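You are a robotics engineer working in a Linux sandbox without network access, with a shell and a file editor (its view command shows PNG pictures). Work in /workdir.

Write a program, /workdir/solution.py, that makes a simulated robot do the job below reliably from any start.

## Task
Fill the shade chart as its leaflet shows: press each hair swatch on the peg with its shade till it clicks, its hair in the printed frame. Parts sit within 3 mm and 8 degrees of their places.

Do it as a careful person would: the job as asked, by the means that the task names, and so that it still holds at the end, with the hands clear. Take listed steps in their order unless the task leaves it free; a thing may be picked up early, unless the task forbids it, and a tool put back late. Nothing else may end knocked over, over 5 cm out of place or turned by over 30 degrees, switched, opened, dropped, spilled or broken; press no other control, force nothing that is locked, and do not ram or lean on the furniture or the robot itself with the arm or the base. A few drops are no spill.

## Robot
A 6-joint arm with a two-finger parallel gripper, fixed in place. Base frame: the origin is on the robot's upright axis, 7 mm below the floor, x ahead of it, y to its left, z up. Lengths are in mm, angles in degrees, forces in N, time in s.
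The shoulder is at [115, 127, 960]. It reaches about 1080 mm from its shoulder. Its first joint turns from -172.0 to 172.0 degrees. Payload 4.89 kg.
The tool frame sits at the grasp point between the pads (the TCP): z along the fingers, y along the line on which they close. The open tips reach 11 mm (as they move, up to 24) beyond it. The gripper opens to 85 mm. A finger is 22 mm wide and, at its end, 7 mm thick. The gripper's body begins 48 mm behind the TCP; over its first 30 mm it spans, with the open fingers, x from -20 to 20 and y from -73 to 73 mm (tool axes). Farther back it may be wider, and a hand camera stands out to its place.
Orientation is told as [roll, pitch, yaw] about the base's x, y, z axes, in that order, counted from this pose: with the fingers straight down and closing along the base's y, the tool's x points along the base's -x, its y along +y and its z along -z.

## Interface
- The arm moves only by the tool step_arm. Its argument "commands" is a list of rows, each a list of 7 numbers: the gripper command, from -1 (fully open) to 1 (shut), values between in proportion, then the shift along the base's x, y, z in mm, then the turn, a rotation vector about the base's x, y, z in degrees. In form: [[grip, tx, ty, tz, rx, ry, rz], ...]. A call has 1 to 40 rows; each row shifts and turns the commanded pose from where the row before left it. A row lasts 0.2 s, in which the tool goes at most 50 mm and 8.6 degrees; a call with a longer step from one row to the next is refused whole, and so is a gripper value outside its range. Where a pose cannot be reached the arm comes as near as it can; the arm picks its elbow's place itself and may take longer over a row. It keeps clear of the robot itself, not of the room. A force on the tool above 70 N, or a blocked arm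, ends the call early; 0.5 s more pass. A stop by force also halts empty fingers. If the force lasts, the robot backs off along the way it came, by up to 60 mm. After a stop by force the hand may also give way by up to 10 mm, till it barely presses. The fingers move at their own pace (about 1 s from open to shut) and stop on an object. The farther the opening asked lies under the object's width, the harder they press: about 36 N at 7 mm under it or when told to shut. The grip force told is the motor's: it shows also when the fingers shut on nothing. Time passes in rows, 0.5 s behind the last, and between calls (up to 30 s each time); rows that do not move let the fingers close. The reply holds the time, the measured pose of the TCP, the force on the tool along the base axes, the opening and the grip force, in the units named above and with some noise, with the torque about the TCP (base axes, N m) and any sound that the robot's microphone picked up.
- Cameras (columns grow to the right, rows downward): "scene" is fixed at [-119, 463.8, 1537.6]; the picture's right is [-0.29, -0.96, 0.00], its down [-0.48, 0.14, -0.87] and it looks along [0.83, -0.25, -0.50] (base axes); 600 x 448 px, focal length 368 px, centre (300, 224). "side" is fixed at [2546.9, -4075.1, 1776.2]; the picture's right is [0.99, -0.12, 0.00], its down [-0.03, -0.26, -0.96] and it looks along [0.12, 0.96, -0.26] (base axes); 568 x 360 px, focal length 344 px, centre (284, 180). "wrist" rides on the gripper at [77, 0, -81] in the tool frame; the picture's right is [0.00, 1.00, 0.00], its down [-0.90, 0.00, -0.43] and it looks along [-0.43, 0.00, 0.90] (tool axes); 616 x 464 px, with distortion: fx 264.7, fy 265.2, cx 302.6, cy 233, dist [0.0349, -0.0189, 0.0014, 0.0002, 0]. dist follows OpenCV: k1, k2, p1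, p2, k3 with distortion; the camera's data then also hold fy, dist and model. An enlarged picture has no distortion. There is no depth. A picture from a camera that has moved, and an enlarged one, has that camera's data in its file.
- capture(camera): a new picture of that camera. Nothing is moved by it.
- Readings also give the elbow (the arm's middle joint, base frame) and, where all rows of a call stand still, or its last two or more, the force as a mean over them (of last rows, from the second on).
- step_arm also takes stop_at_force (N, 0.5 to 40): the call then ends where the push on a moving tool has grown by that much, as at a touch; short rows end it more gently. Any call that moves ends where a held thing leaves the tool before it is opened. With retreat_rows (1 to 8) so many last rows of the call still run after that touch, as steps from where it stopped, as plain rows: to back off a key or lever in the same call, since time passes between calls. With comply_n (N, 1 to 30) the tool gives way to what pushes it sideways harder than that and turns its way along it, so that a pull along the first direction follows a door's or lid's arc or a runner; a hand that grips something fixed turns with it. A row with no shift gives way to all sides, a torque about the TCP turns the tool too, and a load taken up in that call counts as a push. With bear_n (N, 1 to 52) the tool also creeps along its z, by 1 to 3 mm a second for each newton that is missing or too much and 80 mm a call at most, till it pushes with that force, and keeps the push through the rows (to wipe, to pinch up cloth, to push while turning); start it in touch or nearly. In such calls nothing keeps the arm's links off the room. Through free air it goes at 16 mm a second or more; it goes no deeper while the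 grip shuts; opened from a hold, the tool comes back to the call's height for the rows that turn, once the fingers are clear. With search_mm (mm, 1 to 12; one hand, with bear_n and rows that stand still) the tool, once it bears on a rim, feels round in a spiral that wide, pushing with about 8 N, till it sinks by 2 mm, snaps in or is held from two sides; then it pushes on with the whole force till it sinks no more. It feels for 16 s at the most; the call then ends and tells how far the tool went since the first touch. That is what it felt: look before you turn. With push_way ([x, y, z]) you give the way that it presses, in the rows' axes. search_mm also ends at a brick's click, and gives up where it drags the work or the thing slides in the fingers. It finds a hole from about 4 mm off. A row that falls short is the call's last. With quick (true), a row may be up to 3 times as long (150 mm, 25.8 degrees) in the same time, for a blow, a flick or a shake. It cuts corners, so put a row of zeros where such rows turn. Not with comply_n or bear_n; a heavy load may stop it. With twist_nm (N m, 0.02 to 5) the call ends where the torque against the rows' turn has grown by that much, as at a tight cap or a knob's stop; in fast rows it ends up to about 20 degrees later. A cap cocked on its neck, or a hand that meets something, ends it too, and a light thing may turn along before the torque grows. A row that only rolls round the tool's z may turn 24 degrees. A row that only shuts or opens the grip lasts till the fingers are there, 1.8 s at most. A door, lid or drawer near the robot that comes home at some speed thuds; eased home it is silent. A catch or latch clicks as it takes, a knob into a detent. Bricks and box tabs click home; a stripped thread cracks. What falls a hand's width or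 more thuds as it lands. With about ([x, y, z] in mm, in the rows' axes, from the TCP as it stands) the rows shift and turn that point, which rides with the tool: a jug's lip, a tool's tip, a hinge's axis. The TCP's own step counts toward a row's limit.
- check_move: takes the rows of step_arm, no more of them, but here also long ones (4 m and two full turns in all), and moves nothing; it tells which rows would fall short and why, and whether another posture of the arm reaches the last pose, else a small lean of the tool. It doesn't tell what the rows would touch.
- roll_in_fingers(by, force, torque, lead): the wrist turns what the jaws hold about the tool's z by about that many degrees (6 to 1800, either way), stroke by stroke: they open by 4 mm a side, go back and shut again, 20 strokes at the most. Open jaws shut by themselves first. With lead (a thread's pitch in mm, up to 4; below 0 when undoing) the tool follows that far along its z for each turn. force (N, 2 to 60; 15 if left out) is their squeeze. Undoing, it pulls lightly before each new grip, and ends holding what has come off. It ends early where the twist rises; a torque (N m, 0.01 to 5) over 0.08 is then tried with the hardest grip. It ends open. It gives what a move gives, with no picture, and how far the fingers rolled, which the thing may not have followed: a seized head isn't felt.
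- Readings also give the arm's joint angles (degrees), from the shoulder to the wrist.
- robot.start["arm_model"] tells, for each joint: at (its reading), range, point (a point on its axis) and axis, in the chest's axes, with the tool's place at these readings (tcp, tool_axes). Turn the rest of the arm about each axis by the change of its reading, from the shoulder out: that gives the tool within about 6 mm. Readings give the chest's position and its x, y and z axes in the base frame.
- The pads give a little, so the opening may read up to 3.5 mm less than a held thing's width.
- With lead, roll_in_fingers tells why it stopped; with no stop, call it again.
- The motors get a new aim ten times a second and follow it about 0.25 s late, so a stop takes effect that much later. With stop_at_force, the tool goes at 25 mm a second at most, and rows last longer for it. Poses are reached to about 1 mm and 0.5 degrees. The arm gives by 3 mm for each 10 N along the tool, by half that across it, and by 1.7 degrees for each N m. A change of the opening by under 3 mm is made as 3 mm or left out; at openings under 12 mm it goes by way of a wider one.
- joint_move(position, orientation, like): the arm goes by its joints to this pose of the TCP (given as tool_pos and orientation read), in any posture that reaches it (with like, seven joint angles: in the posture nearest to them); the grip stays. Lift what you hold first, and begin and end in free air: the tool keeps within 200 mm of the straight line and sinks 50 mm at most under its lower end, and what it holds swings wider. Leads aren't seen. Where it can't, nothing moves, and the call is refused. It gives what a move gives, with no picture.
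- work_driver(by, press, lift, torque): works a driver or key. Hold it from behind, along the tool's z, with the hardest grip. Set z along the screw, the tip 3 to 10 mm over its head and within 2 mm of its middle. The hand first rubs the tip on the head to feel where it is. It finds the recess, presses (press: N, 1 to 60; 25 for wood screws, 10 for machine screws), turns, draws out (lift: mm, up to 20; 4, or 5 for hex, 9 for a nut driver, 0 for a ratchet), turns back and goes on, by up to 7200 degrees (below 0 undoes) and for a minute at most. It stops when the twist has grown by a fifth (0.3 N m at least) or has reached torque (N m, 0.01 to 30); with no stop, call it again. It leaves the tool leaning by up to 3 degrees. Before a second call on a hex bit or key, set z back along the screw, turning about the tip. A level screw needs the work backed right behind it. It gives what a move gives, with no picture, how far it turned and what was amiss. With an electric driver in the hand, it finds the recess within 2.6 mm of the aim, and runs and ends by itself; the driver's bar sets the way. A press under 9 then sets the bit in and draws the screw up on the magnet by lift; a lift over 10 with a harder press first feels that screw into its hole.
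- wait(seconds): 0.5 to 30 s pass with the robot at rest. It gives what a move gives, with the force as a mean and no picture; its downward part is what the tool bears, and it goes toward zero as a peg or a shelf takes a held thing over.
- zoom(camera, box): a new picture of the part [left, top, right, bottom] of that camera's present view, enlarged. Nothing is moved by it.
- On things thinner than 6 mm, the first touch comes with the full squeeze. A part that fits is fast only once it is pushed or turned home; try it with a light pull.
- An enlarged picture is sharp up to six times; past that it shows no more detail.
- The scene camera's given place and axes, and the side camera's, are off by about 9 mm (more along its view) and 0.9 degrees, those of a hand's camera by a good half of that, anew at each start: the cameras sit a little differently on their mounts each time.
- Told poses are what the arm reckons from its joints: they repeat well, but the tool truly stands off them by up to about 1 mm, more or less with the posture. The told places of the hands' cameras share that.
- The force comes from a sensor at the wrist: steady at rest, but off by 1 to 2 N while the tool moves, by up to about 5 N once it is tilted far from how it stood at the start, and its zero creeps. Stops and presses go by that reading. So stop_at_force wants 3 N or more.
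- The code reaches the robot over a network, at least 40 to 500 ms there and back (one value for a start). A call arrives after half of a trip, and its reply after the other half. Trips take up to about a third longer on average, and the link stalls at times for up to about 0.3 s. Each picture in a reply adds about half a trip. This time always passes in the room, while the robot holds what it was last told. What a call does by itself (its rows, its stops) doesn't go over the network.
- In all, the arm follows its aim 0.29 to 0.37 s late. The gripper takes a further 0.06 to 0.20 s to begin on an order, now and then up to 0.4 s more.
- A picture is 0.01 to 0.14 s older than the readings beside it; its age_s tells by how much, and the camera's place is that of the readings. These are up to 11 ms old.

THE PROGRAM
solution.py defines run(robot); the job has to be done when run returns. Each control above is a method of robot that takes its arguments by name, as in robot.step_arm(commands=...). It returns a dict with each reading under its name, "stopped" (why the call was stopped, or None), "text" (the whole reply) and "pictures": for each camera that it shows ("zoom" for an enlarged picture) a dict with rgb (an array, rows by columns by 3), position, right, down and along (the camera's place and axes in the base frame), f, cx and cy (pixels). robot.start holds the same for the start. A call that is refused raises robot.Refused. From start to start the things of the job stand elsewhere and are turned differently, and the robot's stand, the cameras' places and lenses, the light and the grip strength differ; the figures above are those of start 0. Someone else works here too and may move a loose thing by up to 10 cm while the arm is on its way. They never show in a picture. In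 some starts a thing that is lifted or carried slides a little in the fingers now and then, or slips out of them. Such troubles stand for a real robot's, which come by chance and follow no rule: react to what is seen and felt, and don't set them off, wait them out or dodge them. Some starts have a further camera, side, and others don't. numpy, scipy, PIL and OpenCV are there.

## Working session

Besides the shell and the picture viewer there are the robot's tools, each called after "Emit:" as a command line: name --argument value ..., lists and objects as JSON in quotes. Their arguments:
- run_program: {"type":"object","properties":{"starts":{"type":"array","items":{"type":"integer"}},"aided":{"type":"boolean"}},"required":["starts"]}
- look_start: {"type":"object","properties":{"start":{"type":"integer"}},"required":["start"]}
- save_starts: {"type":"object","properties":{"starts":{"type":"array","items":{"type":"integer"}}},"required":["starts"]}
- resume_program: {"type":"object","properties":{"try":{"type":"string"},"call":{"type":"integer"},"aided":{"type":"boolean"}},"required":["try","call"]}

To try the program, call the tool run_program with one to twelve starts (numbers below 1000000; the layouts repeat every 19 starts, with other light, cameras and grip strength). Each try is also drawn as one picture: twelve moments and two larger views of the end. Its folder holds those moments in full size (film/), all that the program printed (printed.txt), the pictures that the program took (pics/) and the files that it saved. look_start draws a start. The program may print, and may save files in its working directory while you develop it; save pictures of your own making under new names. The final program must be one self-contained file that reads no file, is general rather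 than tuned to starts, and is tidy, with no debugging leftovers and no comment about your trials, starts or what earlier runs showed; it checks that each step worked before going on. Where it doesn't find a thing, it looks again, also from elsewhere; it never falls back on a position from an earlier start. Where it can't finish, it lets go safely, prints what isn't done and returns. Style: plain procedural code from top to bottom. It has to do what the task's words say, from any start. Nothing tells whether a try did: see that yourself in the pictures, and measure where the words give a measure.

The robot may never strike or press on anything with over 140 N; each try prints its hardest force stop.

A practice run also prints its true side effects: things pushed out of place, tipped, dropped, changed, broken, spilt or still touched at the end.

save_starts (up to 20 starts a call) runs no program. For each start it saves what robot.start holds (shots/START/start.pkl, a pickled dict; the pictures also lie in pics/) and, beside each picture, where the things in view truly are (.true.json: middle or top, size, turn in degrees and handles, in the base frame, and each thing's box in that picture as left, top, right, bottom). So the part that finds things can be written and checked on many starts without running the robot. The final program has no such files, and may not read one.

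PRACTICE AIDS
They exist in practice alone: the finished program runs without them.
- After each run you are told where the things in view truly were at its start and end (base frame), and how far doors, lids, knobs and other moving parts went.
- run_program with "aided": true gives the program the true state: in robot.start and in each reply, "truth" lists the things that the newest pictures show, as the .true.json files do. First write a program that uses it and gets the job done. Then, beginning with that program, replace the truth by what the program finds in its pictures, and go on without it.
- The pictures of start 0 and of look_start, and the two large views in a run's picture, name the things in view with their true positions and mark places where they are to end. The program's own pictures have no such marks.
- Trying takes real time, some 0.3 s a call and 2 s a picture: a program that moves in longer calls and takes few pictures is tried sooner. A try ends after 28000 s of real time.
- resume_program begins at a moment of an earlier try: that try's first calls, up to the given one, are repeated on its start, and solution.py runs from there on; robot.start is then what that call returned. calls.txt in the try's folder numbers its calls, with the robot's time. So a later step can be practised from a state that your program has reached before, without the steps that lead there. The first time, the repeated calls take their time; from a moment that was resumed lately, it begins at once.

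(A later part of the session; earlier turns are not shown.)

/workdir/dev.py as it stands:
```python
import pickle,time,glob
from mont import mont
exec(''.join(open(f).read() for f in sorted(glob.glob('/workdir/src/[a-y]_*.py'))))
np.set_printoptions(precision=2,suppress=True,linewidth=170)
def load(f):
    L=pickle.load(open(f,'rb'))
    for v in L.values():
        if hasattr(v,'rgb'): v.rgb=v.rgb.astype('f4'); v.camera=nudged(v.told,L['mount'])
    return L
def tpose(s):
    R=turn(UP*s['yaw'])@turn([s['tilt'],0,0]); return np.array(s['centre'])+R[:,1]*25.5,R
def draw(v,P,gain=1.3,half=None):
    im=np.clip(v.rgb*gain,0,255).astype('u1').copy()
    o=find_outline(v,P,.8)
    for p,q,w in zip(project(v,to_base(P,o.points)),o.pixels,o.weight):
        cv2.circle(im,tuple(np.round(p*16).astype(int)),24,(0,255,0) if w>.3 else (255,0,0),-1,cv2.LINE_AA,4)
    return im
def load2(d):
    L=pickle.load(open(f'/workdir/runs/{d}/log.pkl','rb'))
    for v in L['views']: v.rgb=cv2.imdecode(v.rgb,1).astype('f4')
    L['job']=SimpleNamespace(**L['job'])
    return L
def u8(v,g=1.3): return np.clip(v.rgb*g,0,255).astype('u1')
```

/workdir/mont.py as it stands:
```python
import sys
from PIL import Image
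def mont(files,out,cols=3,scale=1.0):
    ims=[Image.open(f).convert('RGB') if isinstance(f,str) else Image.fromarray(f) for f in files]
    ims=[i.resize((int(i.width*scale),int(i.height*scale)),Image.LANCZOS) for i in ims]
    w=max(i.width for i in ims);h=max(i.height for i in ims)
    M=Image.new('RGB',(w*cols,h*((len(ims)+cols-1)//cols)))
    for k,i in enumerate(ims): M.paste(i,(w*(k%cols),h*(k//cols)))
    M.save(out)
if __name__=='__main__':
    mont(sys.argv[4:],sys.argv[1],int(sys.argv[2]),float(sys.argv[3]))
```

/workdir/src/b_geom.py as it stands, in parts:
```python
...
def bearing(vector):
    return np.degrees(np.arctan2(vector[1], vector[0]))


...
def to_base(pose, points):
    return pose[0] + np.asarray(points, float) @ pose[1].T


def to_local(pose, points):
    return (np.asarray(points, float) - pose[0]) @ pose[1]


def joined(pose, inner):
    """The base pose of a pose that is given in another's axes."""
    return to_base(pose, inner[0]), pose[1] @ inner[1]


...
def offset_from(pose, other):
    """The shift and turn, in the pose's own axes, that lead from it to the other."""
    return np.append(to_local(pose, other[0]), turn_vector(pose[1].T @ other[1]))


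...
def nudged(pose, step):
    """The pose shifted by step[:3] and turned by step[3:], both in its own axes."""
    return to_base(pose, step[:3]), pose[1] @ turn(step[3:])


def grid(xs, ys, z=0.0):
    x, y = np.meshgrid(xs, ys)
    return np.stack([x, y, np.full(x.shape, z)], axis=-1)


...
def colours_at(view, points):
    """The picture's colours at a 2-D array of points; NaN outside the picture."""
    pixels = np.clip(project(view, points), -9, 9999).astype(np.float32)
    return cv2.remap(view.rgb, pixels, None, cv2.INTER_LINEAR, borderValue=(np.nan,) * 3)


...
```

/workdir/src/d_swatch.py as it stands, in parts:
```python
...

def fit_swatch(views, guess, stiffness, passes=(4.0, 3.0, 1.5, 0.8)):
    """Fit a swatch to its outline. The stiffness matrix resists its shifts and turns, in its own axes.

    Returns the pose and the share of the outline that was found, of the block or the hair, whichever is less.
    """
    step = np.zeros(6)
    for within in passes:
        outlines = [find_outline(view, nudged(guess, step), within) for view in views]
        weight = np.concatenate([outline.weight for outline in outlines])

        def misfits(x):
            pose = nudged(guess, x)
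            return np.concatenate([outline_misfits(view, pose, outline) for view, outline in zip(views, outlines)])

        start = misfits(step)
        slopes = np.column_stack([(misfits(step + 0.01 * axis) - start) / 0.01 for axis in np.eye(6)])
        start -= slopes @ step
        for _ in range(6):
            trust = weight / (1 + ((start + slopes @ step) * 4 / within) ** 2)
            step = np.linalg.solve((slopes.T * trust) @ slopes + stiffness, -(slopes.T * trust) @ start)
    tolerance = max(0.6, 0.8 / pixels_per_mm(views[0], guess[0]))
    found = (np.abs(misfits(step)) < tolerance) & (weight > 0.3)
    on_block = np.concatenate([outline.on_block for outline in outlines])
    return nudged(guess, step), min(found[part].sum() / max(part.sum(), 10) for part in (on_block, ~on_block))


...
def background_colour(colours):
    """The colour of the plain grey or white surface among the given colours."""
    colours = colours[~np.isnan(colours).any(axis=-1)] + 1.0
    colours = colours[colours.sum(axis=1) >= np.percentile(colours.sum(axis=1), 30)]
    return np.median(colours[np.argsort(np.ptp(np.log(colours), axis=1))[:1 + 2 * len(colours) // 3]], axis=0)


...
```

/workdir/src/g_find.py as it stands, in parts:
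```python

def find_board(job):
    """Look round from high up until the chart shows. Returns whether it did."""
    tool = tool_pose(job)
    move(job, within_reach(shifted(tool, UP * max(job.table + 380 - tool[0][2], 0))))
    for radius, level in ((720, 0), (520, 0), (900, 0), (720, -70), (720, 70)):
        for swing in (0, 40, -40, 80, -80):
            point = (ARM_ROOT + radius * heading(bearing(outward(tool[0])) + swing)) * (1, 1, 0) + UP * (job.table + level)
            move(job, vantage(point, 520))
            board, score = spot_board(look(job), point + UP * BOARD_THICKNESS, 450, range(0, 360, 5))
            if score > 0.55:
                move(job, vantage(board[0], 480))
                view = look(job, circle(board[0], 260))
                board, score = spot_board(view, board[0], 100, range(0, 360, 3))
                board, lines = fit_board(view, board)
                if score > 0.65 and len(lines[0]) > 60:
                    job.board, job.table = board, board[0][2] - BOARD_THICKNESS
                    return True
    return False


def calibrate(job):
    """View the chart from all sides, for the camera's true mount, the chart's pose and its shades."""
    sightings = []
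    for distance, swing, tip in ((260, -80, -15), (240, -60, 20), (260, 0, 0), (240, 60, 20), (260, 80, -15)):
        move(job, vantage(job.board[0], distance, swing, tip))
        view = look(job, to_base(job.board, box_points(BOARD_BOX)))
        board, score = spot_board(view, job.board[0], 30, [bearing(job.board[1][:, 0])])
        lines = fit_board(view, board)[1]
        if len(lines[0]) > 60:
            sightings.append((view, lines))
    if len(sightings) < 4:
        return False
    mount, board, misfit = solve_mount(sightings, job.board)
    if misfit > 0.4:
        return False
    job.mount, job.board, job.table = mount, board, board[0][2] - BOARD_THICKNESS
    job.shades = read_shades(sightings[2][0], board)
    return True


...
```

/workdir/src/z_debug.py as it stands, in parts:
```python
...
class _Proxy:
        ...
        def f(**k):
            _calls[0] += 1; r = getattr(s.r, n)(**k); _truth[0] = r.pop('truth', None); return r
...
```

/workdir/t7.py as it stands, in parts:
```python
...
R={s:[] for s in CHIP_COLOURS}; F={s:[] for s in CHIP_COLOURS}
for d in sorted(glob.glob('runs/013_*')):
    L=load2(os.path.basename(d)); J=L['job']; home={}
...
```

Emit:
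run_program --starts '[2,5,7,8]' --aided true

```text
start 2: the program ran to its end; ended at 2392 s after 1165 calls; force stops 0; side effects: none; picture: runs/014_start2/film.png
truly, at the start (base frame, mm): shade chart board middle [331.0, 675.0, 742.0], turned 2.0 degrees; hair swatch middle [723.0, 647.0, 740.0], turned 179.0 degrees; hair swatch middle [116.0, 807.0, 740.0], turned 27.0 degrees; hair swatch middle [331.0, 491.0, 740.0], turned -72.0 degrees; hair swatch middle [101.0, 520.0, 740.0], turned -128.0 degrees; hair swatch middle [571.0, 649.0, 740.0], turned 85.0 degrees; hair swatch middle [506.0, 500.0, 740.0], turned 56.0 degrees; hair swatch middle [76.0, 673.0, 740.0], turned -95.0 degrees; hair swatch middle [166.0, 606.0, 740.0], turned -4.0 degrees; hair swatch middle [631.0, 567.0, 740.0], turned 68.0 degrees; hair swatch middle [221.0, 478.0, 740.0], turned -19.0 degrees
truly, at the end (base frame, mm): shade chart board middle [330.0, 667.0, 742.0], turned 4.0 degrees; hair swatch middle [227.0, 697.0, 754.0], turned 3.0 degrees; hair swatch middle [428.0, 710.0, 754.0], turned 5.0 degrees; hair swatch middle [283.0, 604.0, 754.0], turned 3.0 degrees; hair swatch middle [350.0, 702.0, 757.0], turned 78.0 degrees; hair swatch middle [573.0, 649.0, 736.0], turned -123.0 degrees; hair swatch middle [233.0, 601.0, 754.0], turned 3.0 degrees; hair swatch middle [278.0, 700.0, 754.0], turned 5.0 degrees; hair swatch middle [333.0, 608.0, 754.0], turned 4.0 degrees; hair swatch middle [383.0, 611.0, 754.0], turned 3.0 degrees; hair swatch middle [120.0, 644.0, 736.0], turned 155.0 degrees; shade chart leaflet middle [395.0, 930.0, 864.0], turned 3.0 degrees
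Not done: 9G, 10P, PINK

start 5: the program ran to its end; ended at 1413 s after 694 calls; force stops 0; side effects: none; picture: runs/014_start5/film.png
truly, at the start (base frame, mm): shade chart board middle [635.0, 361.0, 751.0], turned -42.0 degrees; hair swatch middle [674.0, 133.0, 749.0], turned -53.0 degrees; hair swatch middle [452.0, 539.0, 749.0], turned 136.0 degrees; hair swatch middle [756.0, 65.0, 749.0], turned -162.0 degrees; hair swatch middle [596.0, 161.0, 749.0], turned -20.0 degrees; hair swatch middle [919.0, 235.0, 749.0], turned 152.0 degrees; hair swatch middle [741.0, 187.0, 749.0], turned -159.0 degrees; hair swatch middle [392.0, 318.0, 749.0], turned 48.0 degrees; hair swatch middle [402.0, 443.0, 749.0], turned -100.0 degrees; hair swatch middle [518.0, 218.0, 749.0], turned -6.0 degrees; hair swatch middle [546.0, 578.0, 749.0], turned -95.0 degrees
truly, at the end (base frame, mm): shade chart board middle [629.0, 351.0, 751.0], turned -43.0 degrees; hair swatch middle [580.0, 446.0, 763.0], turned -43.0 degrees; hair swatch middle [617.0, 413.0, 763.0], turned -44.0 degrees; hair swatch middle [654.0, 378.0, 763.0], turned -43.0 degrees; hair swatch middle [690.0, 344.0, 763.0], turned -43.0 degrees; hair swatch middle [727.0, 310.0, 763.0], turned -43.0 degrees; hair swatch middle [515.0, 376.0, 763.0], turned -44.0 degrees; hair swatch middle [552.0, 342.0, 763.0], turned -43.0 degrees; hair swatch middle [588.0, 308.0, 763.0], turned -43.0 degrees; hair swatch middle [625.0, 274.0, 763.0], turned -42.0 degrees; hair swatch middle [662.0, 240.0, 763.0], turned -42.0 degrees; shade chart leaflet middle [809.0, 537.0, 873.0], turned -43.0 degrees
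The chart is filled.

start 7: the program ran to its end; ended at 1037 s after 561 calls; force stops 0; side effects: none; picture: runs/014_start7/film.png
truly, at the start (base frame, mm): shade chart board middle [623.0, 299.0, 758.0], turned -45.0 degrees; hair swatch middle [835.0, 205.0, 756.0], turned 51.0 degrees; hair swatch middle [496.0, 436.0, 756.0], turned -60.0 degrees; hair swatch middle [578.0, 61.0, 756.0], turned -119.0 degrees; hair swatch middle [384.0, 290.0, 756.0], turned -59.0 degrees; hair swatch middle [928.0, 167.0, 756.0], turned -1.0 degrees; hair swatch middle [809.0, 87.0, 756.0], turned 155.0 degrees; hair swatch middle [564.0, 599.0, 756.0], turned 67.0 degrees; hair swatch middle [428.0, 379.0, 756.0], turned -16.0 degrees; hair swatch middle [668.0, 82.0, 756.0], turned 90.0 degrees; hair swatch middle [456.0, 500.0, 756.0], turned -174.0 degrees
truly, at the end (base frame, mm): shade chart board middle [620.0, 300.0, 758.0], turned -46.0 degrees; hair swatch middle [576.0, 397.0, 770.0], turned -46.0 degrees; hair swatch middle [611.0, 361.0, 770.0], turned -46.0 degrees; hair swatch middle [646.0, 325.0, 770.0], turned -46.0 degrees; hair swatch middle [681.0, 289.0, 770.0], turned -46.0 degrees; hair swatch middle [715.0, 253.0, 770.0], turned -46.0 degrees; hair swatch middle [507.0, 330.0, 770.0], turned -46.0 degrees; hair swatch middle [542.0, 294.0, 770.0], turned -46.0 degrees; hair swatch middle [577.0, 258.0, 770.0], turned -46.0 degrees; hair swatch middle [612.0, 222.0, 770.0], turned -46.0 degrees; hair swatch middle [646.0, 186.0, 770.0], turned -46.0 degrees; shade chart leaflet middle [825.0, 441.0, 880.0], turned -46.0 degrees
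The chart is filled.

start 8: the program ran to its end; ended at 1261 s after 685 calls; force stops 0; side effects: refill shampoo was pushed out of place; picture: runs/014_start8/film.png
truly, at the start (base frame, mm): shade chart board middle [337.0, 626.0, 749.0], turned -7.0 degrees; hair swatch middle [533.0, 695.0, 747.0], turned 17.0 degrees; hair swatch middle [128.0, 741.0, 747.0], turned -112.0 degrees; hair swatch middle [651.0, 680.0, 747.0], turned 73.0 degrees; hair swatch middle [157.0, 643.0, 747.0], turned 164.0 degrees; hair swatch middle [661.0, 791.0, 747.0], turned -70.0 degrees; hair swatch middle [309.0, 460.0, 747.0], turned -62.0 degrees; hair swatch middle [120.0, 495.0, 747.0], turned -26.0 degrees; hair swatch middle [82.0, 832.0, 747.0], turned -77.0 degrees; hair swatch middle [552.0, 488.0, 747.0], turned -7.0 degrees; hair swatch middle [65.0, 607.0, 747.0], turned -89.0 degrees
truly, at the end (base frame, mm): shade chart board middle [342.0, 620.0, 749.0], turned -5.0 degrees; hair swatch middle [245.0, 666.0, 761.0], turned -6.0 degrees; hair swatch middle [295.0, 661.0, 761.0], turned -6.0 degrees; hair swatch middle [345.0, 656.0, 761.0], turned -5.0 degrees; hair swatch middle [323.0, 636.0, 761.0], turned 11.0 degrees; hair swatch middle [420.0, 651.0, 764.0], turned -77.0 degrees; hair swatch middle [236.0, 570.0, 761.0], turned -6.0 degrees; hair swatch middle [286.0, 565.0, 761.0], turned -6.0 degrees; hair swatch middle [336.0, 561.0, 761.0], turned -6.0 degrees; hair swatch middle [386.0, 556.0, 761.0], turned -6.0 degrees; hair swatch middle [435.0, 551.0, 761.0], turned -6.0 degrees; shade chart leaflet middle [355.0, 891.0, 871.0], turned -5.0 degrees
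Not done: 9G, 10P
```

```bash
cd /workdir && cat > story.py <<'E'
from dev import *
import os,sys
def story(d,only=None):
    L=load2(os.path.basename(d)); V=L['views']; J=L['job']; line=[]; print('==',d)
    for name,st,n,a,r in L['ev']:
        if name=='fit_any_pose':
            P,sc=r; c=to_base(P,[0,-25.5,0]); T=[t for t in V[n].truth or [] if t['name']=='hair swatch']
            s=f"I{n}({sc:.2f} r{bearing([P[1][2,2],-P[1][2,0]]):.0f} d{np.degrees(np.arcsin(P[1][2,1])):.0f} h{P[0][2]-J.table:.0f}"
            if T:
                t=min(T,key=lambda t:np.linalg.norm(t['centre']-c)); e=np.linalg.norm(t['centre']-c); et=np.degrees(np.arccos(P[1][2,2]))-t['tilt']
                if e>2 or abs(et)>5: s+=f" !!e{e:.0f} t{t['tilt']}"
            line.append(s+')')
        elif name=='inspect' and r is None: line.append('x')
        elif name=='choose_grasp': line.append('G-none' if r is None else 'G('+' '.join(k[:2]+str(getattr(r,k)) for k in ('pitch','roll','spin','rise','along') if getattr(r,k))+(' D' if r.direct else '')+f' c{r.cost:.0f})')
        elif name=='pick_up' and not r: line.append(f'PICKFAIL{n}')
        elif name=='check_hold' and not r: line.append(f'HOLDFAIL{n}')
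        elif name=='track_board' and not r: line.append(f'TRACKFAIL{n}')
        elif name=='is_seated' and not r: line.append(f'SEATFAIL{n}')
        elif name=='press_on': line.append('ok' if r else 'drop/fail')
        elif name=='choose_rest': line.append('rest' if r else 'NOREST')
        elif name in('turn_over','drag_free'): line.append(name)
        elif name=='fill_place':
            if not(r and len(line)<=(only or 0) and '!!' not in ' '.join(line)): print(a[0],'OK' if r else 'FAILED',' '.join(line)[:700])
            line=[]
if __name__=='__main__':
    for d in sorted(glob.glob(f'runs/{sys.argv[1]}*')): story(d,int(sys.argv[2]) if len(sys.argv)>2 else 0)
E
python3 story.py 014
```

```text
== runs/014_start2
1N OK G( D c0) I30(0.89 r-3 d5 h25) G( D c3) ok
7R OK G( D c0) I38(0.95 r-24 d8 h28) G(ro-5 ri8 c59) rest I42(0.96 r0 d2 h9) G( D c0) HOLDFAIL44 drop/fail rest I47(0.88 r-0 d2 h9) G( D c0) HOLDFAIL49 drop/fail rest I52(0.93 r-0 d1 h8) G( D c0) PICKFAIL53 I56(0.89 r0 d2 h9) G( D c0) HOLDFAIL58 drop/fail rest I61(0.88 r-0 d2 h9) G( D c0) HOLDFAIL63 drop/fail rest I66(0.89 r-0 d2 h9) G( D c0) HOLDFAIL68 drop/fail rest I71(0.90 r0 d2 h8 !!e2 t2) G( D c0) ok
9G FAILED G( D c0) I79(0.43 r46 d25 h78 !!e65 t90) x I81(0.49 r104 d31 h30 !!e66 t2) x I84(0.46 r-110 d30 h72 !!e53 t90) x I86(0.49 r111 d-5 h7 !!e69 t2) x I89(0.42 r6 d24 h21 !!e57 t90) x I91(0.38 r0 d32 h59 !!e73 t2) x I94(0.50 r104 d-12 h3 !!e69 t2) x I96(0.63 r-110 d8 h39 !!e65 t2) x I99(0.49 r-84 d27 h37 !!e63 t2) x I103(0.77 r90 d3 h26) G(ri10 c41) PICKFAIL104 I107(0.41 r41 d25 h79 !!e65 t90) x I109(0.47 r-120 d-13 h18 !!e61 t2) x I112(0.45 r70 d9 h20 !!e65 t2) x I114(0.81 r91 d3 h26) G(ri10 c41) PICKFAIL115 I118(0.41 r-45 d32 h81 !!e65 t90) x I120(0.43 r-50 d-18 h27 !!e63 t2) x I123(0.49 r96 d25 h20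 !!e64 t2) x I125(0.81 r91 d3 h26) G(ri10 c42) PICKFAIL126 I129(0.43 r58 d29 h79 !!e70 t90) x I13
10P FAILED G( D c0) I232(0.91 r180 d12 h10) G( c25) rest I236(0.99 r179 d12 h11) G( c26) rest I240(0.98 r179 d12 h10) G( c26) rest I244(0.97 r179 d12 h10) G( c26) rest I248(0.98 r179 d12 h10) G( c26) rest I252(0.96 r179 d12 h11) G( c26) rest I256(0.98 r179 d12 h10) G( c26) rest I260(0.98 r179 d12 h10) G( c26) rest I264(0.98 r179 d12 h11) G( c26) rest
5N OK G(pi-9 D c36) I269(0.97 r25 d6 h28) G(ro5 ri8 c60) rest I273(0.86 r-0 d16 h28) G( D c0) ok
MINT OK G( D c0) I281(0.99 r-0 d1 h23) G( D c8) ok
6C OK G( D c0) I289(0.94 r0 d1 h23) G(ri8 D c17) ok
5V OK G( D c0) I297(0.88 r-0 d1 h23) G(pi-9 ro20 al10 c118) PICKFAIL298 I301(0.90 r-1 d1 h22) G(pi-15 ro20 al10 c123) PICKFAIL302 I305(0.92 r-0 d1 h22) G(ro5 ri8 al-10 c100) rest I309(0.96 r-0 d1 h9) G( D c0) ok
BLUE OK G( D c0) I317(0.96 r0 d2 h23) G(ri8 D c19) ok
PINK FAILED G( D c0) I325(0.95 r180 d12 h24) G(ro20 ri8 c93) rest I329(0.96 r-179 d12 h10) G( c26) rest I333(0.99 r-180 d12 h10) G( c25) rest I337(0.96 r-179 d12 h10) G( c26) rest I341(0.97 r-179 d12 h10) G( c25) rest I345(0.97 r-180 d12 h10) G( c25) rest I349(0.97 r-180 d12 h11) G( c25) rest I353(0.97 r-180 d12 h10) G( c25) rest I357(0.96 r-180 d12 h10) G( c25) rest
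== runs/014_start5
1N OK G( D c0) I28(0.94 r-1 d5 h25) G( D c1) ok
5N OK G(sp8 D c16) I36(0.98 r-1 d2 h9) G( D c1) HOLDFAIL38 drop/fail rest I41(0.97 r-0 d2 h9) G( D c0) HOLDFAIL43 drop/fail rest I46(0.96 r-1 d2 h9) G( D c1) HOLDFAIL48 drop/fail rest I51(0.95 r-1 d1 h9) G( D c1) ok
6C OK G( D c0) I59(0.97 r0 d2 h23) G(ri8 D c14) ok
9G OK G( D c0) I67(0.97 r-0 d1 h23) G(pi3 ri8 D c11) ok
10P OK G( D c0) I75(0.23 r-25 d15 h42 !!e166 t23) x x I79(0.26 r-66 d20 h58 !!e115 t23) x I81(0.44 r104 d47 h-30 !!e165 t23) x I84(0.27 r-34 d19 h47 !!e177 t23) x I86(0.30 r45 d17 h15 !!e164 t23) x I89(0.22 r-160 d13 h15 !!e84 t2) x I91(0.32 r108 d-8 h28 !!e120 t0) x I94(0.24 r-160 d10 h15 !!e82 t2) x I96(0.06 r-4 d-5 h-35 !!e137 t2) x I99(0.22 r67 d-14 h-105 !!e114 t2) x I101(0.19 r-59 d37 h38 !!e27 t2) x I104(0.95 r-22 d7 h28) G(ro-5 c52) PICKFAIL105 I108(0.27 r-34 d27 h52 !!e160 t23) x I110(0.28 r104 d-29 h-55 !!e151 t23) x I113(0.95 r-22 d8 h28) G(ro-5 c53) rest I117(0.91 r-1 d2 h9) G( D c1) ok
MINT OK G( D c0) I125(0.72 r-90 d2 h26) G(ri10 c41) rest I129(0.98 r-1 d2 h9) G( D c1) ok
7R OK G( D c0) I137(0.61 r-90 d2 h26) G(ri10 al-10 c51) rest I141(0.96 r-0 d2 h9) G( D c0) HOLDFAIL143 drop/fail rest I146(0.94 r-0 d1 h9) G( D c0) HOLDFAIL148 drop/fail rest I151(0.94 r-0 d2 h10) G( D c0) ok
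5V OK G( D c0) I159(0.63 r90 d2 h26) G(ro5 ri14 c64) rest I163(0.98 r-0 d2 h9) G( D c0) HOLDFAIL165 drop/fail rest I168(0.99 r-1 d1 h9) G( D c1) ok
BLUE OK G( D c0) I176(0.94 r0 d0 h23) G(ro10 ri8 c70) rest I180(0.97 r0 d1 h9) G( D c0) drop/fail I184(0.97 r0 d1 h9) G( D c19) ok
PINK OK G(pi9 D c9) I192(0.76 r-90 d1 h26) G(ro5 ri14 c69) rest I196(0.73 r-0 d1 h9) G( D c0) ok
== runs/014_start7
1N OK G( D c0) I27(0.81 r-90 d2 h26) G(ri10 c41) rest I31(0.99 r0 d2 h9) G( D c0) ok
5N OK G( D c0) I39(0.93 r2 d4 h25) G( D c2) ok
6C OK G( D c0) I47(0.96 r0 d2 h23) G( D c6) ok
9G OK G( D c0) I55(0.96 r-1 d2 h23) G(al-10 c43) rest I59(0.99 r1 d2 h9) G( D c1) ok
10P OK G(pi6 D c6) I67(0.93 r16 d6 h27) G(ri8 c49) rest I71(0.97 r-0 d2 h10) G( D c0) ok
MINT OK G( D c0) I79(0.66 r-91 d2 h26) G(ri10 c42) rest I83(0.99 r0 d1 h9) G( D c0) drop/fail I87(0.89 r-0 d2 h23) G( D c22) ok
7R OK G(pi-9 D c10) I95(0.94 r-0 d2 h10) G(pi-3 ro-15 ri8 c77) rest I99(0.88 r0 d2 h10) G( D c0) ok
5V OK G( D c0) I107(0.91 r0 d1 h23) G(pi30 ro15 al-10 c129) PICKFAIL108 I111(0.85 r0 d1 h23) G(pi-42 ro5 ri8 al10 c120) rest I115(0.94 r0 d2 h9) G( D c0) ok
BLUE OK G(sp8 D c16) I123(0.68 r90 d3 h26) G(ri10 c41) rest I127(0.93 r0 d2 h9) G( D c0) ok
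PINK OK G( D c0) I135(0.87 r-91 d1 h26) G(ro5 ri14 c58) rest I139(0.92 r0 d1 h9) G( D c0) HOLDFAIL141 drop/fail rest I144(0.75 r-0 d2 h9) G( D c0) ok
== runs/014_start8
1N OK G( D c0) I32(0.93 r0 d2 h23) G(pi-6 ri8 D c14) ok
5N OK G( D c0) I40(0.94 r-1 d10 h29) G( D c1) ok
6C OK G( D c0) I48(0.94 r0 d2 h23) G(ri8 D c22) ok
9G FAILED G(sp8 D c16) I56(0.48 r-73 d36 h28 !!e65 t0) x I58(0.44 r45 d23 h55 !!e57 t0) x I61(0.32 r-136 d35 h46 !!e60 t0) x I63(0.50 r114 d22 h33 !!e64 t0) x I66(0.23 r176 d-10 h2 !!e64 t0) x I68(0.43 r59 d-12 h19 !!e67 t0) x I71(0.54 r-65 d-1 h14 !!e71 t0) x I73(0.58 r60 d-3 h17 !!e68 t0) x I76(0.51 r72 d22 h7 !!e77 t0) x I80(0.60 r81 d-19 h11 !!e14 t2) G(pi48 ro-10 ri14 al-10 c153) PICKFAIL81 I84(0.50 r-110 d22 h27 !!e63 t0) x I86(0.30 r-50 d29 h33 !!e60 t0) x I89(0.40 r167 d27 h45 !!e58 t0) x I91(0.52 r107 d2 h12 !!e71 t0) x I94(0.58 r76 d-5 h12 !!e20 t2) G(sp8 ri10 c93) PICKFAIL95 I98(0.58 r111 d9 h30 !!e12 t2) G(ro10 ri10 c68) PICKFAIL99 I102(0.42 r-76 d-2 h30 !!e67 t0) x I104(0.59 r78 d-23 h7 !
10P FAILED G(pi30 c63) rest I129(0.93 r1 d1 h9) G( D c1) I133(0.27 r11 d12 h35 !!e183 t90) x I135(0.39 r-99 d19 h31 !!e45 t90) x I138(0.30 r114 d-10 h-1 !!e151 t90) x I140(0.45 r-78 d3 h7 !!e52 t90) x I143(0.36 r20 d26 h35 !!e48 t90) x I145(0.30 r-176 d32 h26 !!e153 t90) x I148(0.38 r77 d-5 h11 !!e148 t0) x I150(0.38 r-93 d6 h1 !!e151 t0) x I153(0.08 r36 d-29 h-54 !!e115 t2) x I155(0.25 r-12 d2 h12 !!e64 t2) x I158(0.32 r-105 d5 h32 !!e110 t2) x I160(0.14 r-105 d26 h-191 !!e217 t2) x x I164(0.23 r-49 d-18 h3 !!e26 t2) x I167(0.39 r73 d-13 h7 !!e148 t90) x I169(0.37 r-48 d-27 h21 !!e210 t90) x I172(0.38 r-71 d28 h20 !!e148 t90) x I174(0.47 r69 d17 h26 !!e50 t90) x I177(0.21 r56 d16 h28 !!e207 t90) x I17
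MINT OK G( D c0) I202(0.89 r-1 d1 h22 !!e2 t2) G(ri8 D c9) ok
7R OK G( D c0) I210(0.90 r0 d2 h9) G( D c0) ok
5V OK G(pi18 ri8 D c35) I218(0.97 r-9 d10 h30) G(ri8 al10 c52) rest I222(0.97 r0 d2 h9) G( D c0) ok
BLUE OK G( D c0) I230(0.93 r0 d1 h23) G(ri8 D c17) ok
PINK OK G( D c0) I238(0.93 r-1 d13 h31) G( D c1) ok
```

```bash
cd /workdir && cat > t6.py <<'E'
from dev import *
A=load2('014_start2'); B=load2('014_start8'); C=load2('014_start5'); V=A['views']
lf=[v for v in V if 'find_leaflet' in v.where][0]
mont([u8(V[4]),u8(lf)[::-1,::-1],u8(V[44]),u8(V[104]),u8(B['views'][54]),u8(B['views'][131]),u8(C['views'][38]),u8(C['views'][73]),u8(V[77])],'pics/a.png',3,1)
E
python3 t6.py; grep -E "^ *\* " runs/014_start8/out.txt | grep -v "heard: snap" | cut -c1-220; grep -E "inspect|choose_grasp" runs/014_start8/out.txt | awk '{print}' | grep -E "\[ ?(7|8|9)[0-9][0-9]\.[0-9]* +[0-9]" | cut -c1-200; grep -A3 "fit_level view104" runs/014_start2/out.txt | cut -c1-250
```

```text
    * DROPPED 1N [-21.62  72.33  58.07] call 55
    * DROPPED 5N [-51.17  62.33  55.97] call 87
    * DROPPED 6C [28.39 65.27 57.27] call 119
    * DROPPED 9G [-18.71  43.11  57.17] call 151
    * call 212 372.4 [309.1, 611.3, 782.9] [-14.8, -47.0, 95.6] [1.3, 1.3, 0.0] 0.0 28.1 ['stopped in row 1: the held thing left the tool; the commanded pose is now the measured one']
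    * call 244 438.1 [341.9, 656.1, 793.9] [-0.1, -0.2, 78.8] [0.1, 0.5, 1.5] 30.0 0.2 ["stopped in row 7: the force on the tool changed by as much as was asked; the commanded pose now lies on the row's line, as far alon
    * call 273 494.3 [319.4, 654.5, 799.1] [-20.0, -0.2, 84.0] [0.0, 1.2, 1.0] 30.0 0.0 ["stopped in row 7: the force on the tool changed by as much as was asked; the commanded pose now lies on the row's line, as far alo
    * DROPPED 10P [93.97 58.94 56.57] call 365
      * call 420 774.4 [217.7, 367.4, 1098.6] [-0.7, -1.7, 81.5] [1.1, 0.4, -0.3] 36.0 0.0 ["out of reach, approached as far as the arm can: row 1 (row 1: the arm would meet the robot's body; short by 5.0 mm and 1.0 degr
      * call 422 775.7 [214.2, 368.0, 1091.1] [-0.4, -2.1, 84.0] [1.1, 0.1, -0.2] 36.0 0.1 ["out of reach, approached as far as the arm can: row 1 (row 1: the arm would meet the robot's body; short by 11.0 mm and 4.0 deg
      * call 424 778.3 [214.3, 368.0, 1091.2] [-0.4, -2.1, 84.0] [1.1, 0.1, -0.4] 36.0 0.1 ["out of reach, approached as far as the arm can: row 1 (row 1: the arm would meet the robot's body; short by 34.0 mm and 7.0 deg
    * DROPPED MINT [-58.81 -68.14  57.87] call 512
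    * DROPPED 7R [-104.5   -71.36   56.97] call 544
    * DROPPED 5V [-24.87 -19.14  64.17] call 576
    * DROPPED BLUE [ 69.33 -35.77  57.27] call 627
    * DROPPED PINK [100.59 -29.72  56.27] call 659
    * call 678 1248.7 [439.5, 580.9, 778.2] [-0.1, 13.2, 84.6] [0.3, 0.2, -0.1] 24.0 34.6 ['the tool went since the first touch: [0.3, 0.4, 0.0]', 'stopped in row 10: it sank and bears again, or is held from two sides; t
    inspect  10P [949.47 807.04 748.53] 20 -> None [1.4s]
    inspect  10P [935.98 594.   748.53] 20 -> None [1.5s]
    fit_level view104 <[355.6 729.2 757.1] y77.5 up[-1.    0.05  0.  ]> -> (<[355.8 729.5 757.1] y77.7 up[-1.    0.05  0.  ]>, 0.74) [0.0s]
    hair_shade view104 <[355.8 729.5 757.1] y77.7 up[-1.    0.05  0.  ]> -> None [0.0s]
  pick_up  9G {'pitch': 0.0, 'roll': 0.0, 'spin': 0.0, 'opening': 30.0, 'rise': 10.0, 'along': 0.0, 'cost': 41.1, 'direct': 0.0} -> False [0.0s]
    fit_resting view105 [337.57 773.24 741.31] 6 745.31 (0, 90, -90) -> (<[306.1 759.3 757.8] y-165.1 up[ 1.    0.05 -0.  ]>, 0.56) [0.2s]
```

View /workdir/pics/a.png

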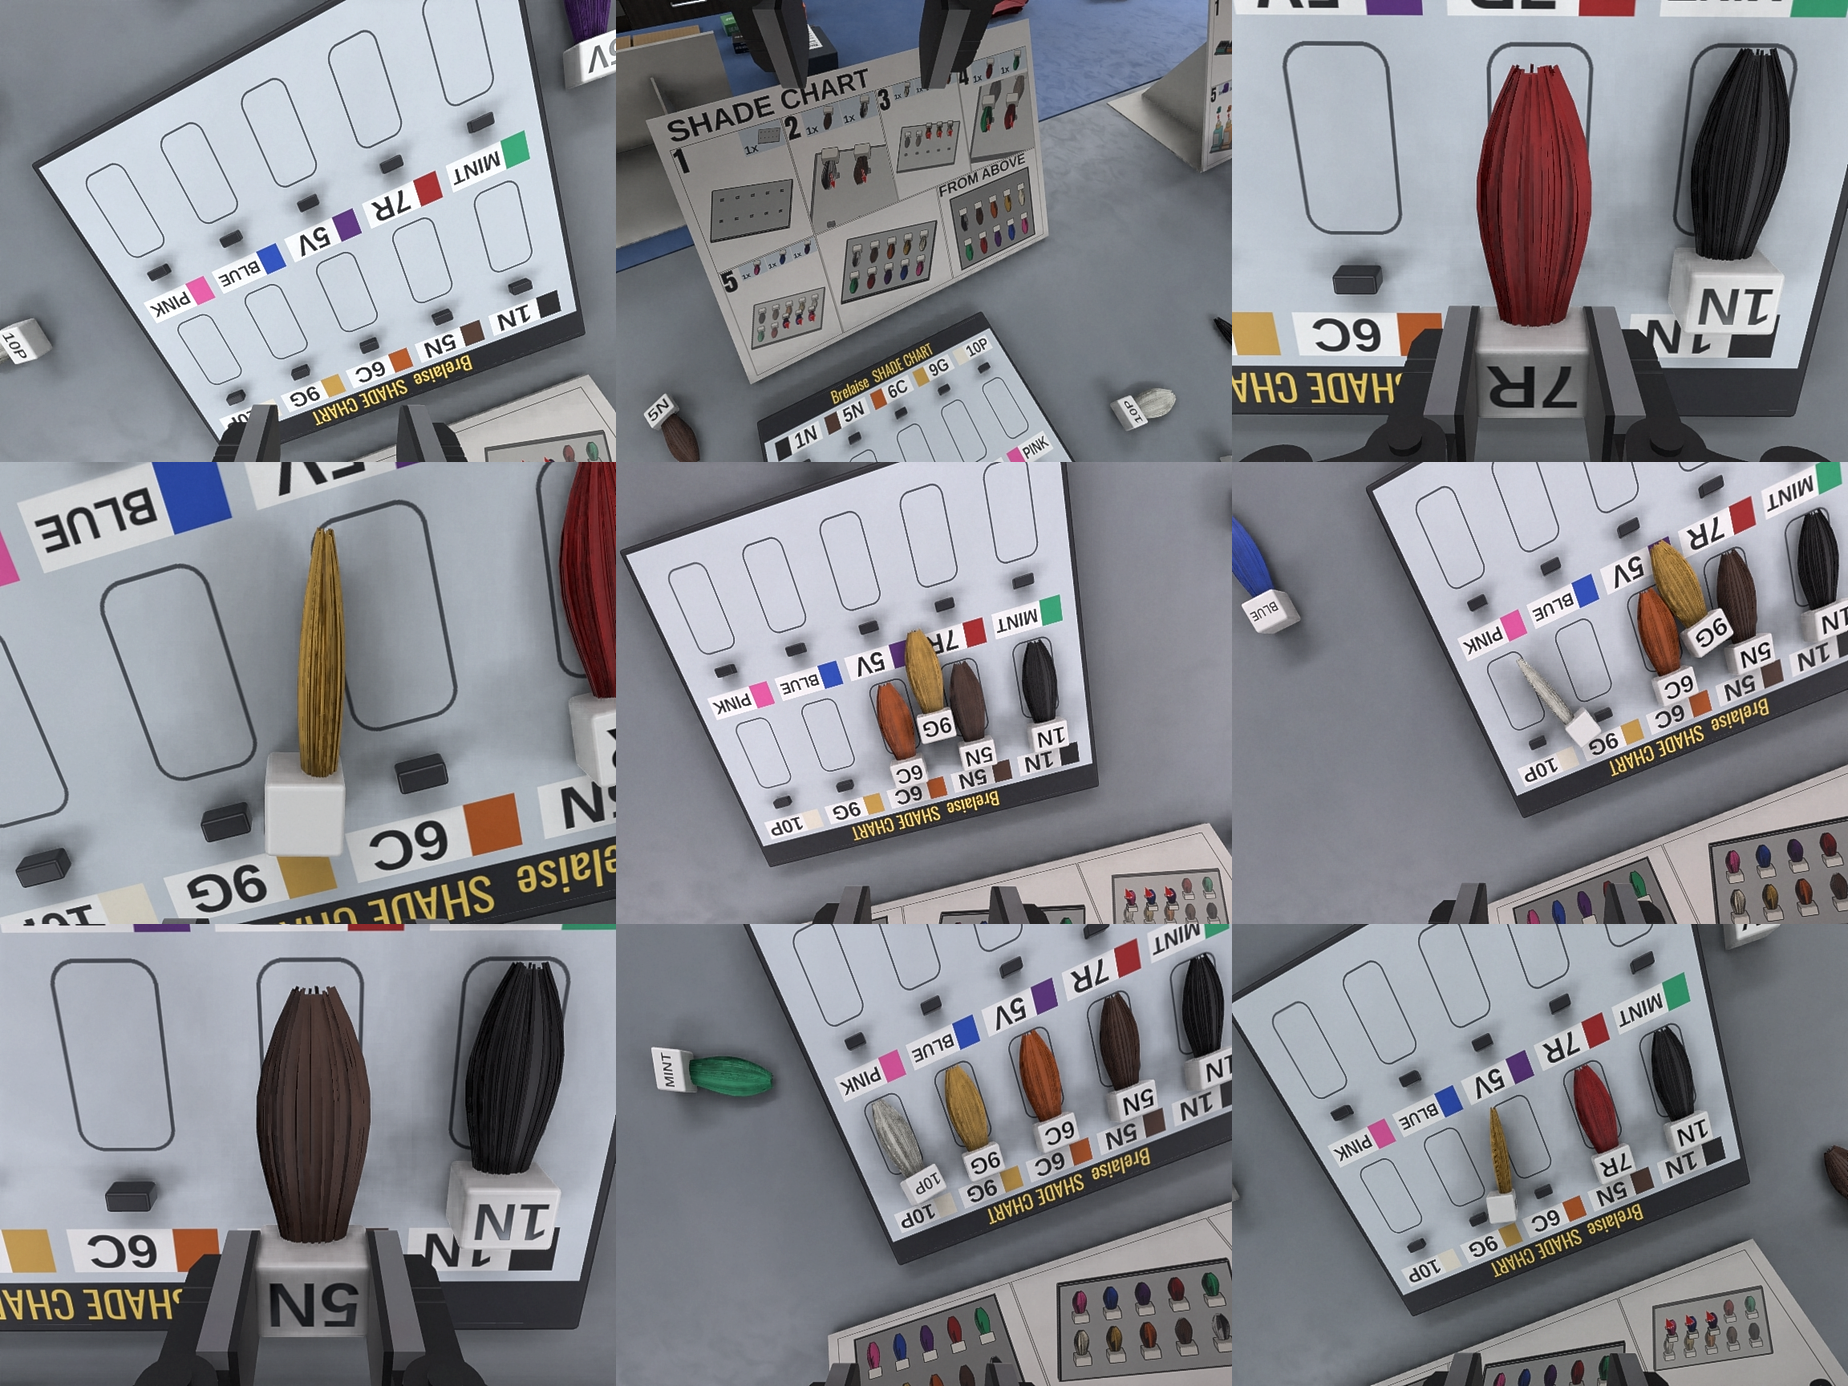

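```bash
cd /workdir && cat > t9.py <<'E'
from dev import *
import dev,os
src=open('src/d_swatch.py').read().replace("min(found[part].sum() / max(part.sum(), 10) for part in (on_block, ~on_block))","np.array([found[part].sum() / max(part.sum(), 10) for part in (on_block, ~on_block)])")
g=dict(vars(dev)); exec(src,g); fit2=g['fit_swatch']
T=[];F=[];H=[];S=[];HV=[];W=[]
for d in sorted(glob.glob('runs/014_*'))+sorted(glob.glob('runs/013_*')):
    L=load2(os.path.basename(d)); V=L['views']; J=L['job']
    v=[v for v in V if v.where==('find_board',)][-1]; b=[e for e in L['ev'] if e[0]=='solve_mount'][0][4][1]
    wb=background_colour(colours_at(v,to_base(b,grid(np.arange(-125,125,5.),np.arange(-105,90,5.)))))
    wt=background_colour(colours_at(v,to_base(b,grid([-190,-180,-170,170,180,190],np.arange(-105,90,5.))))); W.append(wb/wt)
    for name,st,n,a,r in L['ev']:
        if name=='fit_any_pose':
            P,sc=r; c=to_base(P,[0,-25.5,0]); t=min([np.linalg.norm(t['centre']-c) for t in V[n].truth if t['name']=='hair swatch'],default=99)
            (T if t<4 else F).append(fit2(V[n-1:n+1],P,np.eye(6)*.01,(.8,))[1])
        if name=='fit_level' and st[-1] in('is_seated','pick_up'): (S if st[-1]=='is_seated' else HV).append(fit2([V[n]],r[0],np.eye(6)*10,(.8,))[1])
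    for v in V:
        if v.held and (v.where[-1]=='check_hold' or (v.where[-1]=='press_on' and V[v.n+1].where[-1]=='press_on')):
            P=joined(v.tool,v.held); t=min([t for t in v.truth if t['name']=='hair swatch'],key=lambda t:np.linalg.norm(t['centre']-P[0]))
            e=to_local(P,t['centre'])+[0,25.5,0]
            fits=[fit2([v],nudged(P,[0,0,-s,dip,0,0]),np.diag([1,3,.3,.1,30,30])) for s in (0,4,8) for dip in (0,-12,12)]
            b=max(fits,key=lambda f:f[1].mean())
            H.append([*e,*offset_from(P,fits[0][0])[:4],*fits[0][1],*offset_from(P,b[0])[:4],*b[1]])
print('white',np.percentile(W,[0,50,100],axis=0))
for n,A in (('true',T),('false',F),('seat',S),('hover',HV)):
    A=np.array(A); print(n,len(A),'block',np.percentile(A[:,0],[0,5,50,95,100]),'hair',np.percentile(A[:,1],[0,5,50,95,100]),'mean',np.percentile(A.mean(1),[0,5,50,95,100]))
H=np.array(H); k=np.abs(H[:,2])<2; print(np.percentile(H[k],[0,5,50,95,100],axis=0)); print(H[~k])
E
python3 t9.py; grep -A4 "DROPPED PINK" runs/014_start8/out.txt >/dev/null; grep -E "call (678|679)" runs/014_start8/out.txt | cut -c1-300; grep -hE "^ *\* call" runs/014_start[57]/out.txt | grep -v "heard: snap" | cut -c1-220; cat runs/014*/out.txt | grep -o "heard: [a-z ,]*" | sort | uniq -c
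```

```text
white [[1.5  1.51 1.51]
 [1.54 1.54 1.53]
 [1.62 1.62 1.62]]
true 97 block [0.85 0.89 0.99 1.   1.  ] hair [0.59 0.74 0.95 0.99 1.  ] mean [0.78 0.85 0.97 0.99 1.  ]
false 106 block [0.07 0.21 0.46 0.68 0.74] hair [0.05 0.24 0.47 0.65 0.75] mean [0.06 0.25 0.47 0.66 0.72]
seat 35 block [0.84 0.94 0.98 1.   1.  ] hair [0.9  0.94 0.98 1.   1.  ] mean [0.92 0.94 0.98 1.   1.  ]
hover 149 block [0.  0.6 1.  1.  1. ] hair [0.   0.62 0.97 1.   1.  ] mean [0.   0.64 0.98 1.   1.  ]
[[ -1.14  -1.63  -1.96  -1.26  -0.44  -1.63  -1.01   0.57   0.77  -1.16  -0.33  -7.38 -12.82   0.57   0.73]
 [ -0.79  -0.94  -0.79  -0.69  -0.23  -0.92  -0.61   0.62   0.85  -0.7   -0.23  -5.36 -11.06   0.66   0.81]
 [  0.05   0.16   0.04   0.17   0.01  -0.19   0.39   0.74   0.95   0.15   0.03  -0.39   0.1    0.79   0.95]
 [  0.86   1.06   0.85   0.87   0.25   0.56   1.63   0.91   1.     0.82   0.47   0.87  10.12   0.94   1.  ]
 [  1.36   1.87   1.39   0.96   0.55   1.18   2.14   1.     1.     0.96   0.95   2.3   10.85   1.     1.  ]]
[[  0.48   1.02  -2.73  -0.17   0.13  -0.73   1.78   0.74   0.95  -0.17   0.13  -0.73   1.78   0.74   0.95]
 [  0.03  -0.32  -3.16   0.1   -0.03  -1.68   2.35   0.62   1.     0.14  -0.32  -1.31   9.36   0.64   1.  ]
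 [  0.48   1.05  -4.4    0.3   -0.01  -1.64   2.63   0.81   0.9    0.33  -0.05  -0.83  11.43   0.88   0.95]
 [ -0.1    0.32  -3.13   0.1    0.1   -1.24   2.3    0.79   0.89   0.04  -0.06  -0.93   9.85   0.79   0.98]
 [  0.37  -0.3   -3.88   0.87  -0.14  -1.83   1.31   0.74   0.9    0.91  -0.26  -1.67   9.92   0.83   0.85]
 [ -0.01   0.17  -4.01   0.34   0.17  -1.72   1.21   0.81   0.71   0.13   0.27  -3.29  -0.35   0.68   0.92]
 [  1.88   1.48 -23.78  -0.51  -0.03  -1.33   0.56   0.4    0.35  -0.35   0.05  -5.38  12.33   0.59   0.48]
 [  0.61   0.15  -2.43  -0.05   0.07  -1.59   0.87   0.83   0.95  -0.05   0.34  -2.52  -0.02   0.85   0.98]]
    * call 678 1248.7 [439.5, 580.9, 778.2] [-0.1, 13.2, 84.6] [0.3, 0.2, -0.1] 24.0 34.6 ['the tool went since the first touch: [0.3, 0.4, 0.0]', 'stopped in row 10: it sank and bears again, or is held from two sides; the commanded pose is now the measured one']
    * call 122 225.6 [483.9, 534.6, 773.5] [-0.2, -10.2, 51.8] [-0.2, 0.6, 0.8] 24.0 34.0 ["stopped in row 4: the force on the tool changed by as much as was asked; the commanded pose now lies on the row's line, as far a
    * call 143 264.9 [483.5, 534.6, 773.8] [0.0, -10.4, 51.6] [0.5, 0.6, 1.0] 24.0 33.8 ["stopped in row 5: the force on the tool changed by as much as was asked; the commanded pose now lies on the row's line, as far alo
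    * call 310 630.0 [739.0, 340.5, 790.9] [-4.9, 0.0, 52.4] [-0.3, 0.0, 1.2] 36.0 0.1 ["stopped in row 9: the force on the tool changed by as much as was asked; the commanded pose now lies on the row's line, as far alon
    * call 461 953.9 [484.1, 534.7, 773.3] [0.1, -10.2, 51.2] [0.6, 0.2, 1.2] 24.0 33.9 ["stopped in row 5: the force on the tool changed by as much as was asked; the commanded pose now lies on the row's line, as far alo
    * call 482 994.2 [484.8, 534.4, 774.0] [0.0, -10.8, 51.7] [-0.1, -0.1, 1.5] 24.0 33.6 ["stopped in row 5: the force on the tool changed by as much as was asked; the commanded pose now lies on the row's line, as far a
    * call 554 1133.9 [429.1, 459.1, 774.8] [0.2, -11.2, 89.2] [0.2, -0.4, 0.5] 24.0 34.2 ["stopped in row 4: the force on the tool changed by as much as was asked; the commanded pose now lies on the row's line, as far a
    * call 605 1236.1 [451.1, 454.6, 776.2] [0.1, -1.8, 49.2] [-0.2, 0.1, 0.4] 24.9 33.9 ["stopped in row 4: the force on the tool changed by as much as was asked; the commanded pose now lies on the row's line, as far al
    * call 621 1264.9 [552.0, 370.7, 811.4] [0.1, 0.5, 49.3] [0.0, 0.4, -0.2] 0.0 27.4 ['stopped in row 4: the held thing left the tool; the commanded pose is now the measured one']
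    * call 669 1360.5 [706.4, 199.5, 823.9] [31.3, 13.1, 127.6] [-0.7, -0.1, -0.1] 0.0 27.7 ['stopped in row 13: the held thing left the tool; the commanded pose is now the measured one']
    * call 231 390.1 [808.8, 215.8, 785.4] [-0.1, 4.1, 154.5] [0.1, -0.9, 1.6] 25.5 36.5 ["stopped in row 5: the force on the tool changed by as much as was asked; the commanded pose now lies on the row's line, as far al
    * call 298 529.0 [555.3, 320.9, 817.5] [-0.5, 1.4, 27.3] [0.0, -1.8, -0.3] 0.0 27.9 ['stopped in row 24: the held thing left the tool; the commanded pose is now the measured one']
  * call 395 707.7 [566.8, 257.7, 818.3] [17.1, -29.1, 40.0] [1.0, -0.6, -0.4] 0.0 28.9 ['stopped in row 3: the held thing left the tool; the commanded pose is now the measured one']
     31 heard: snap
```

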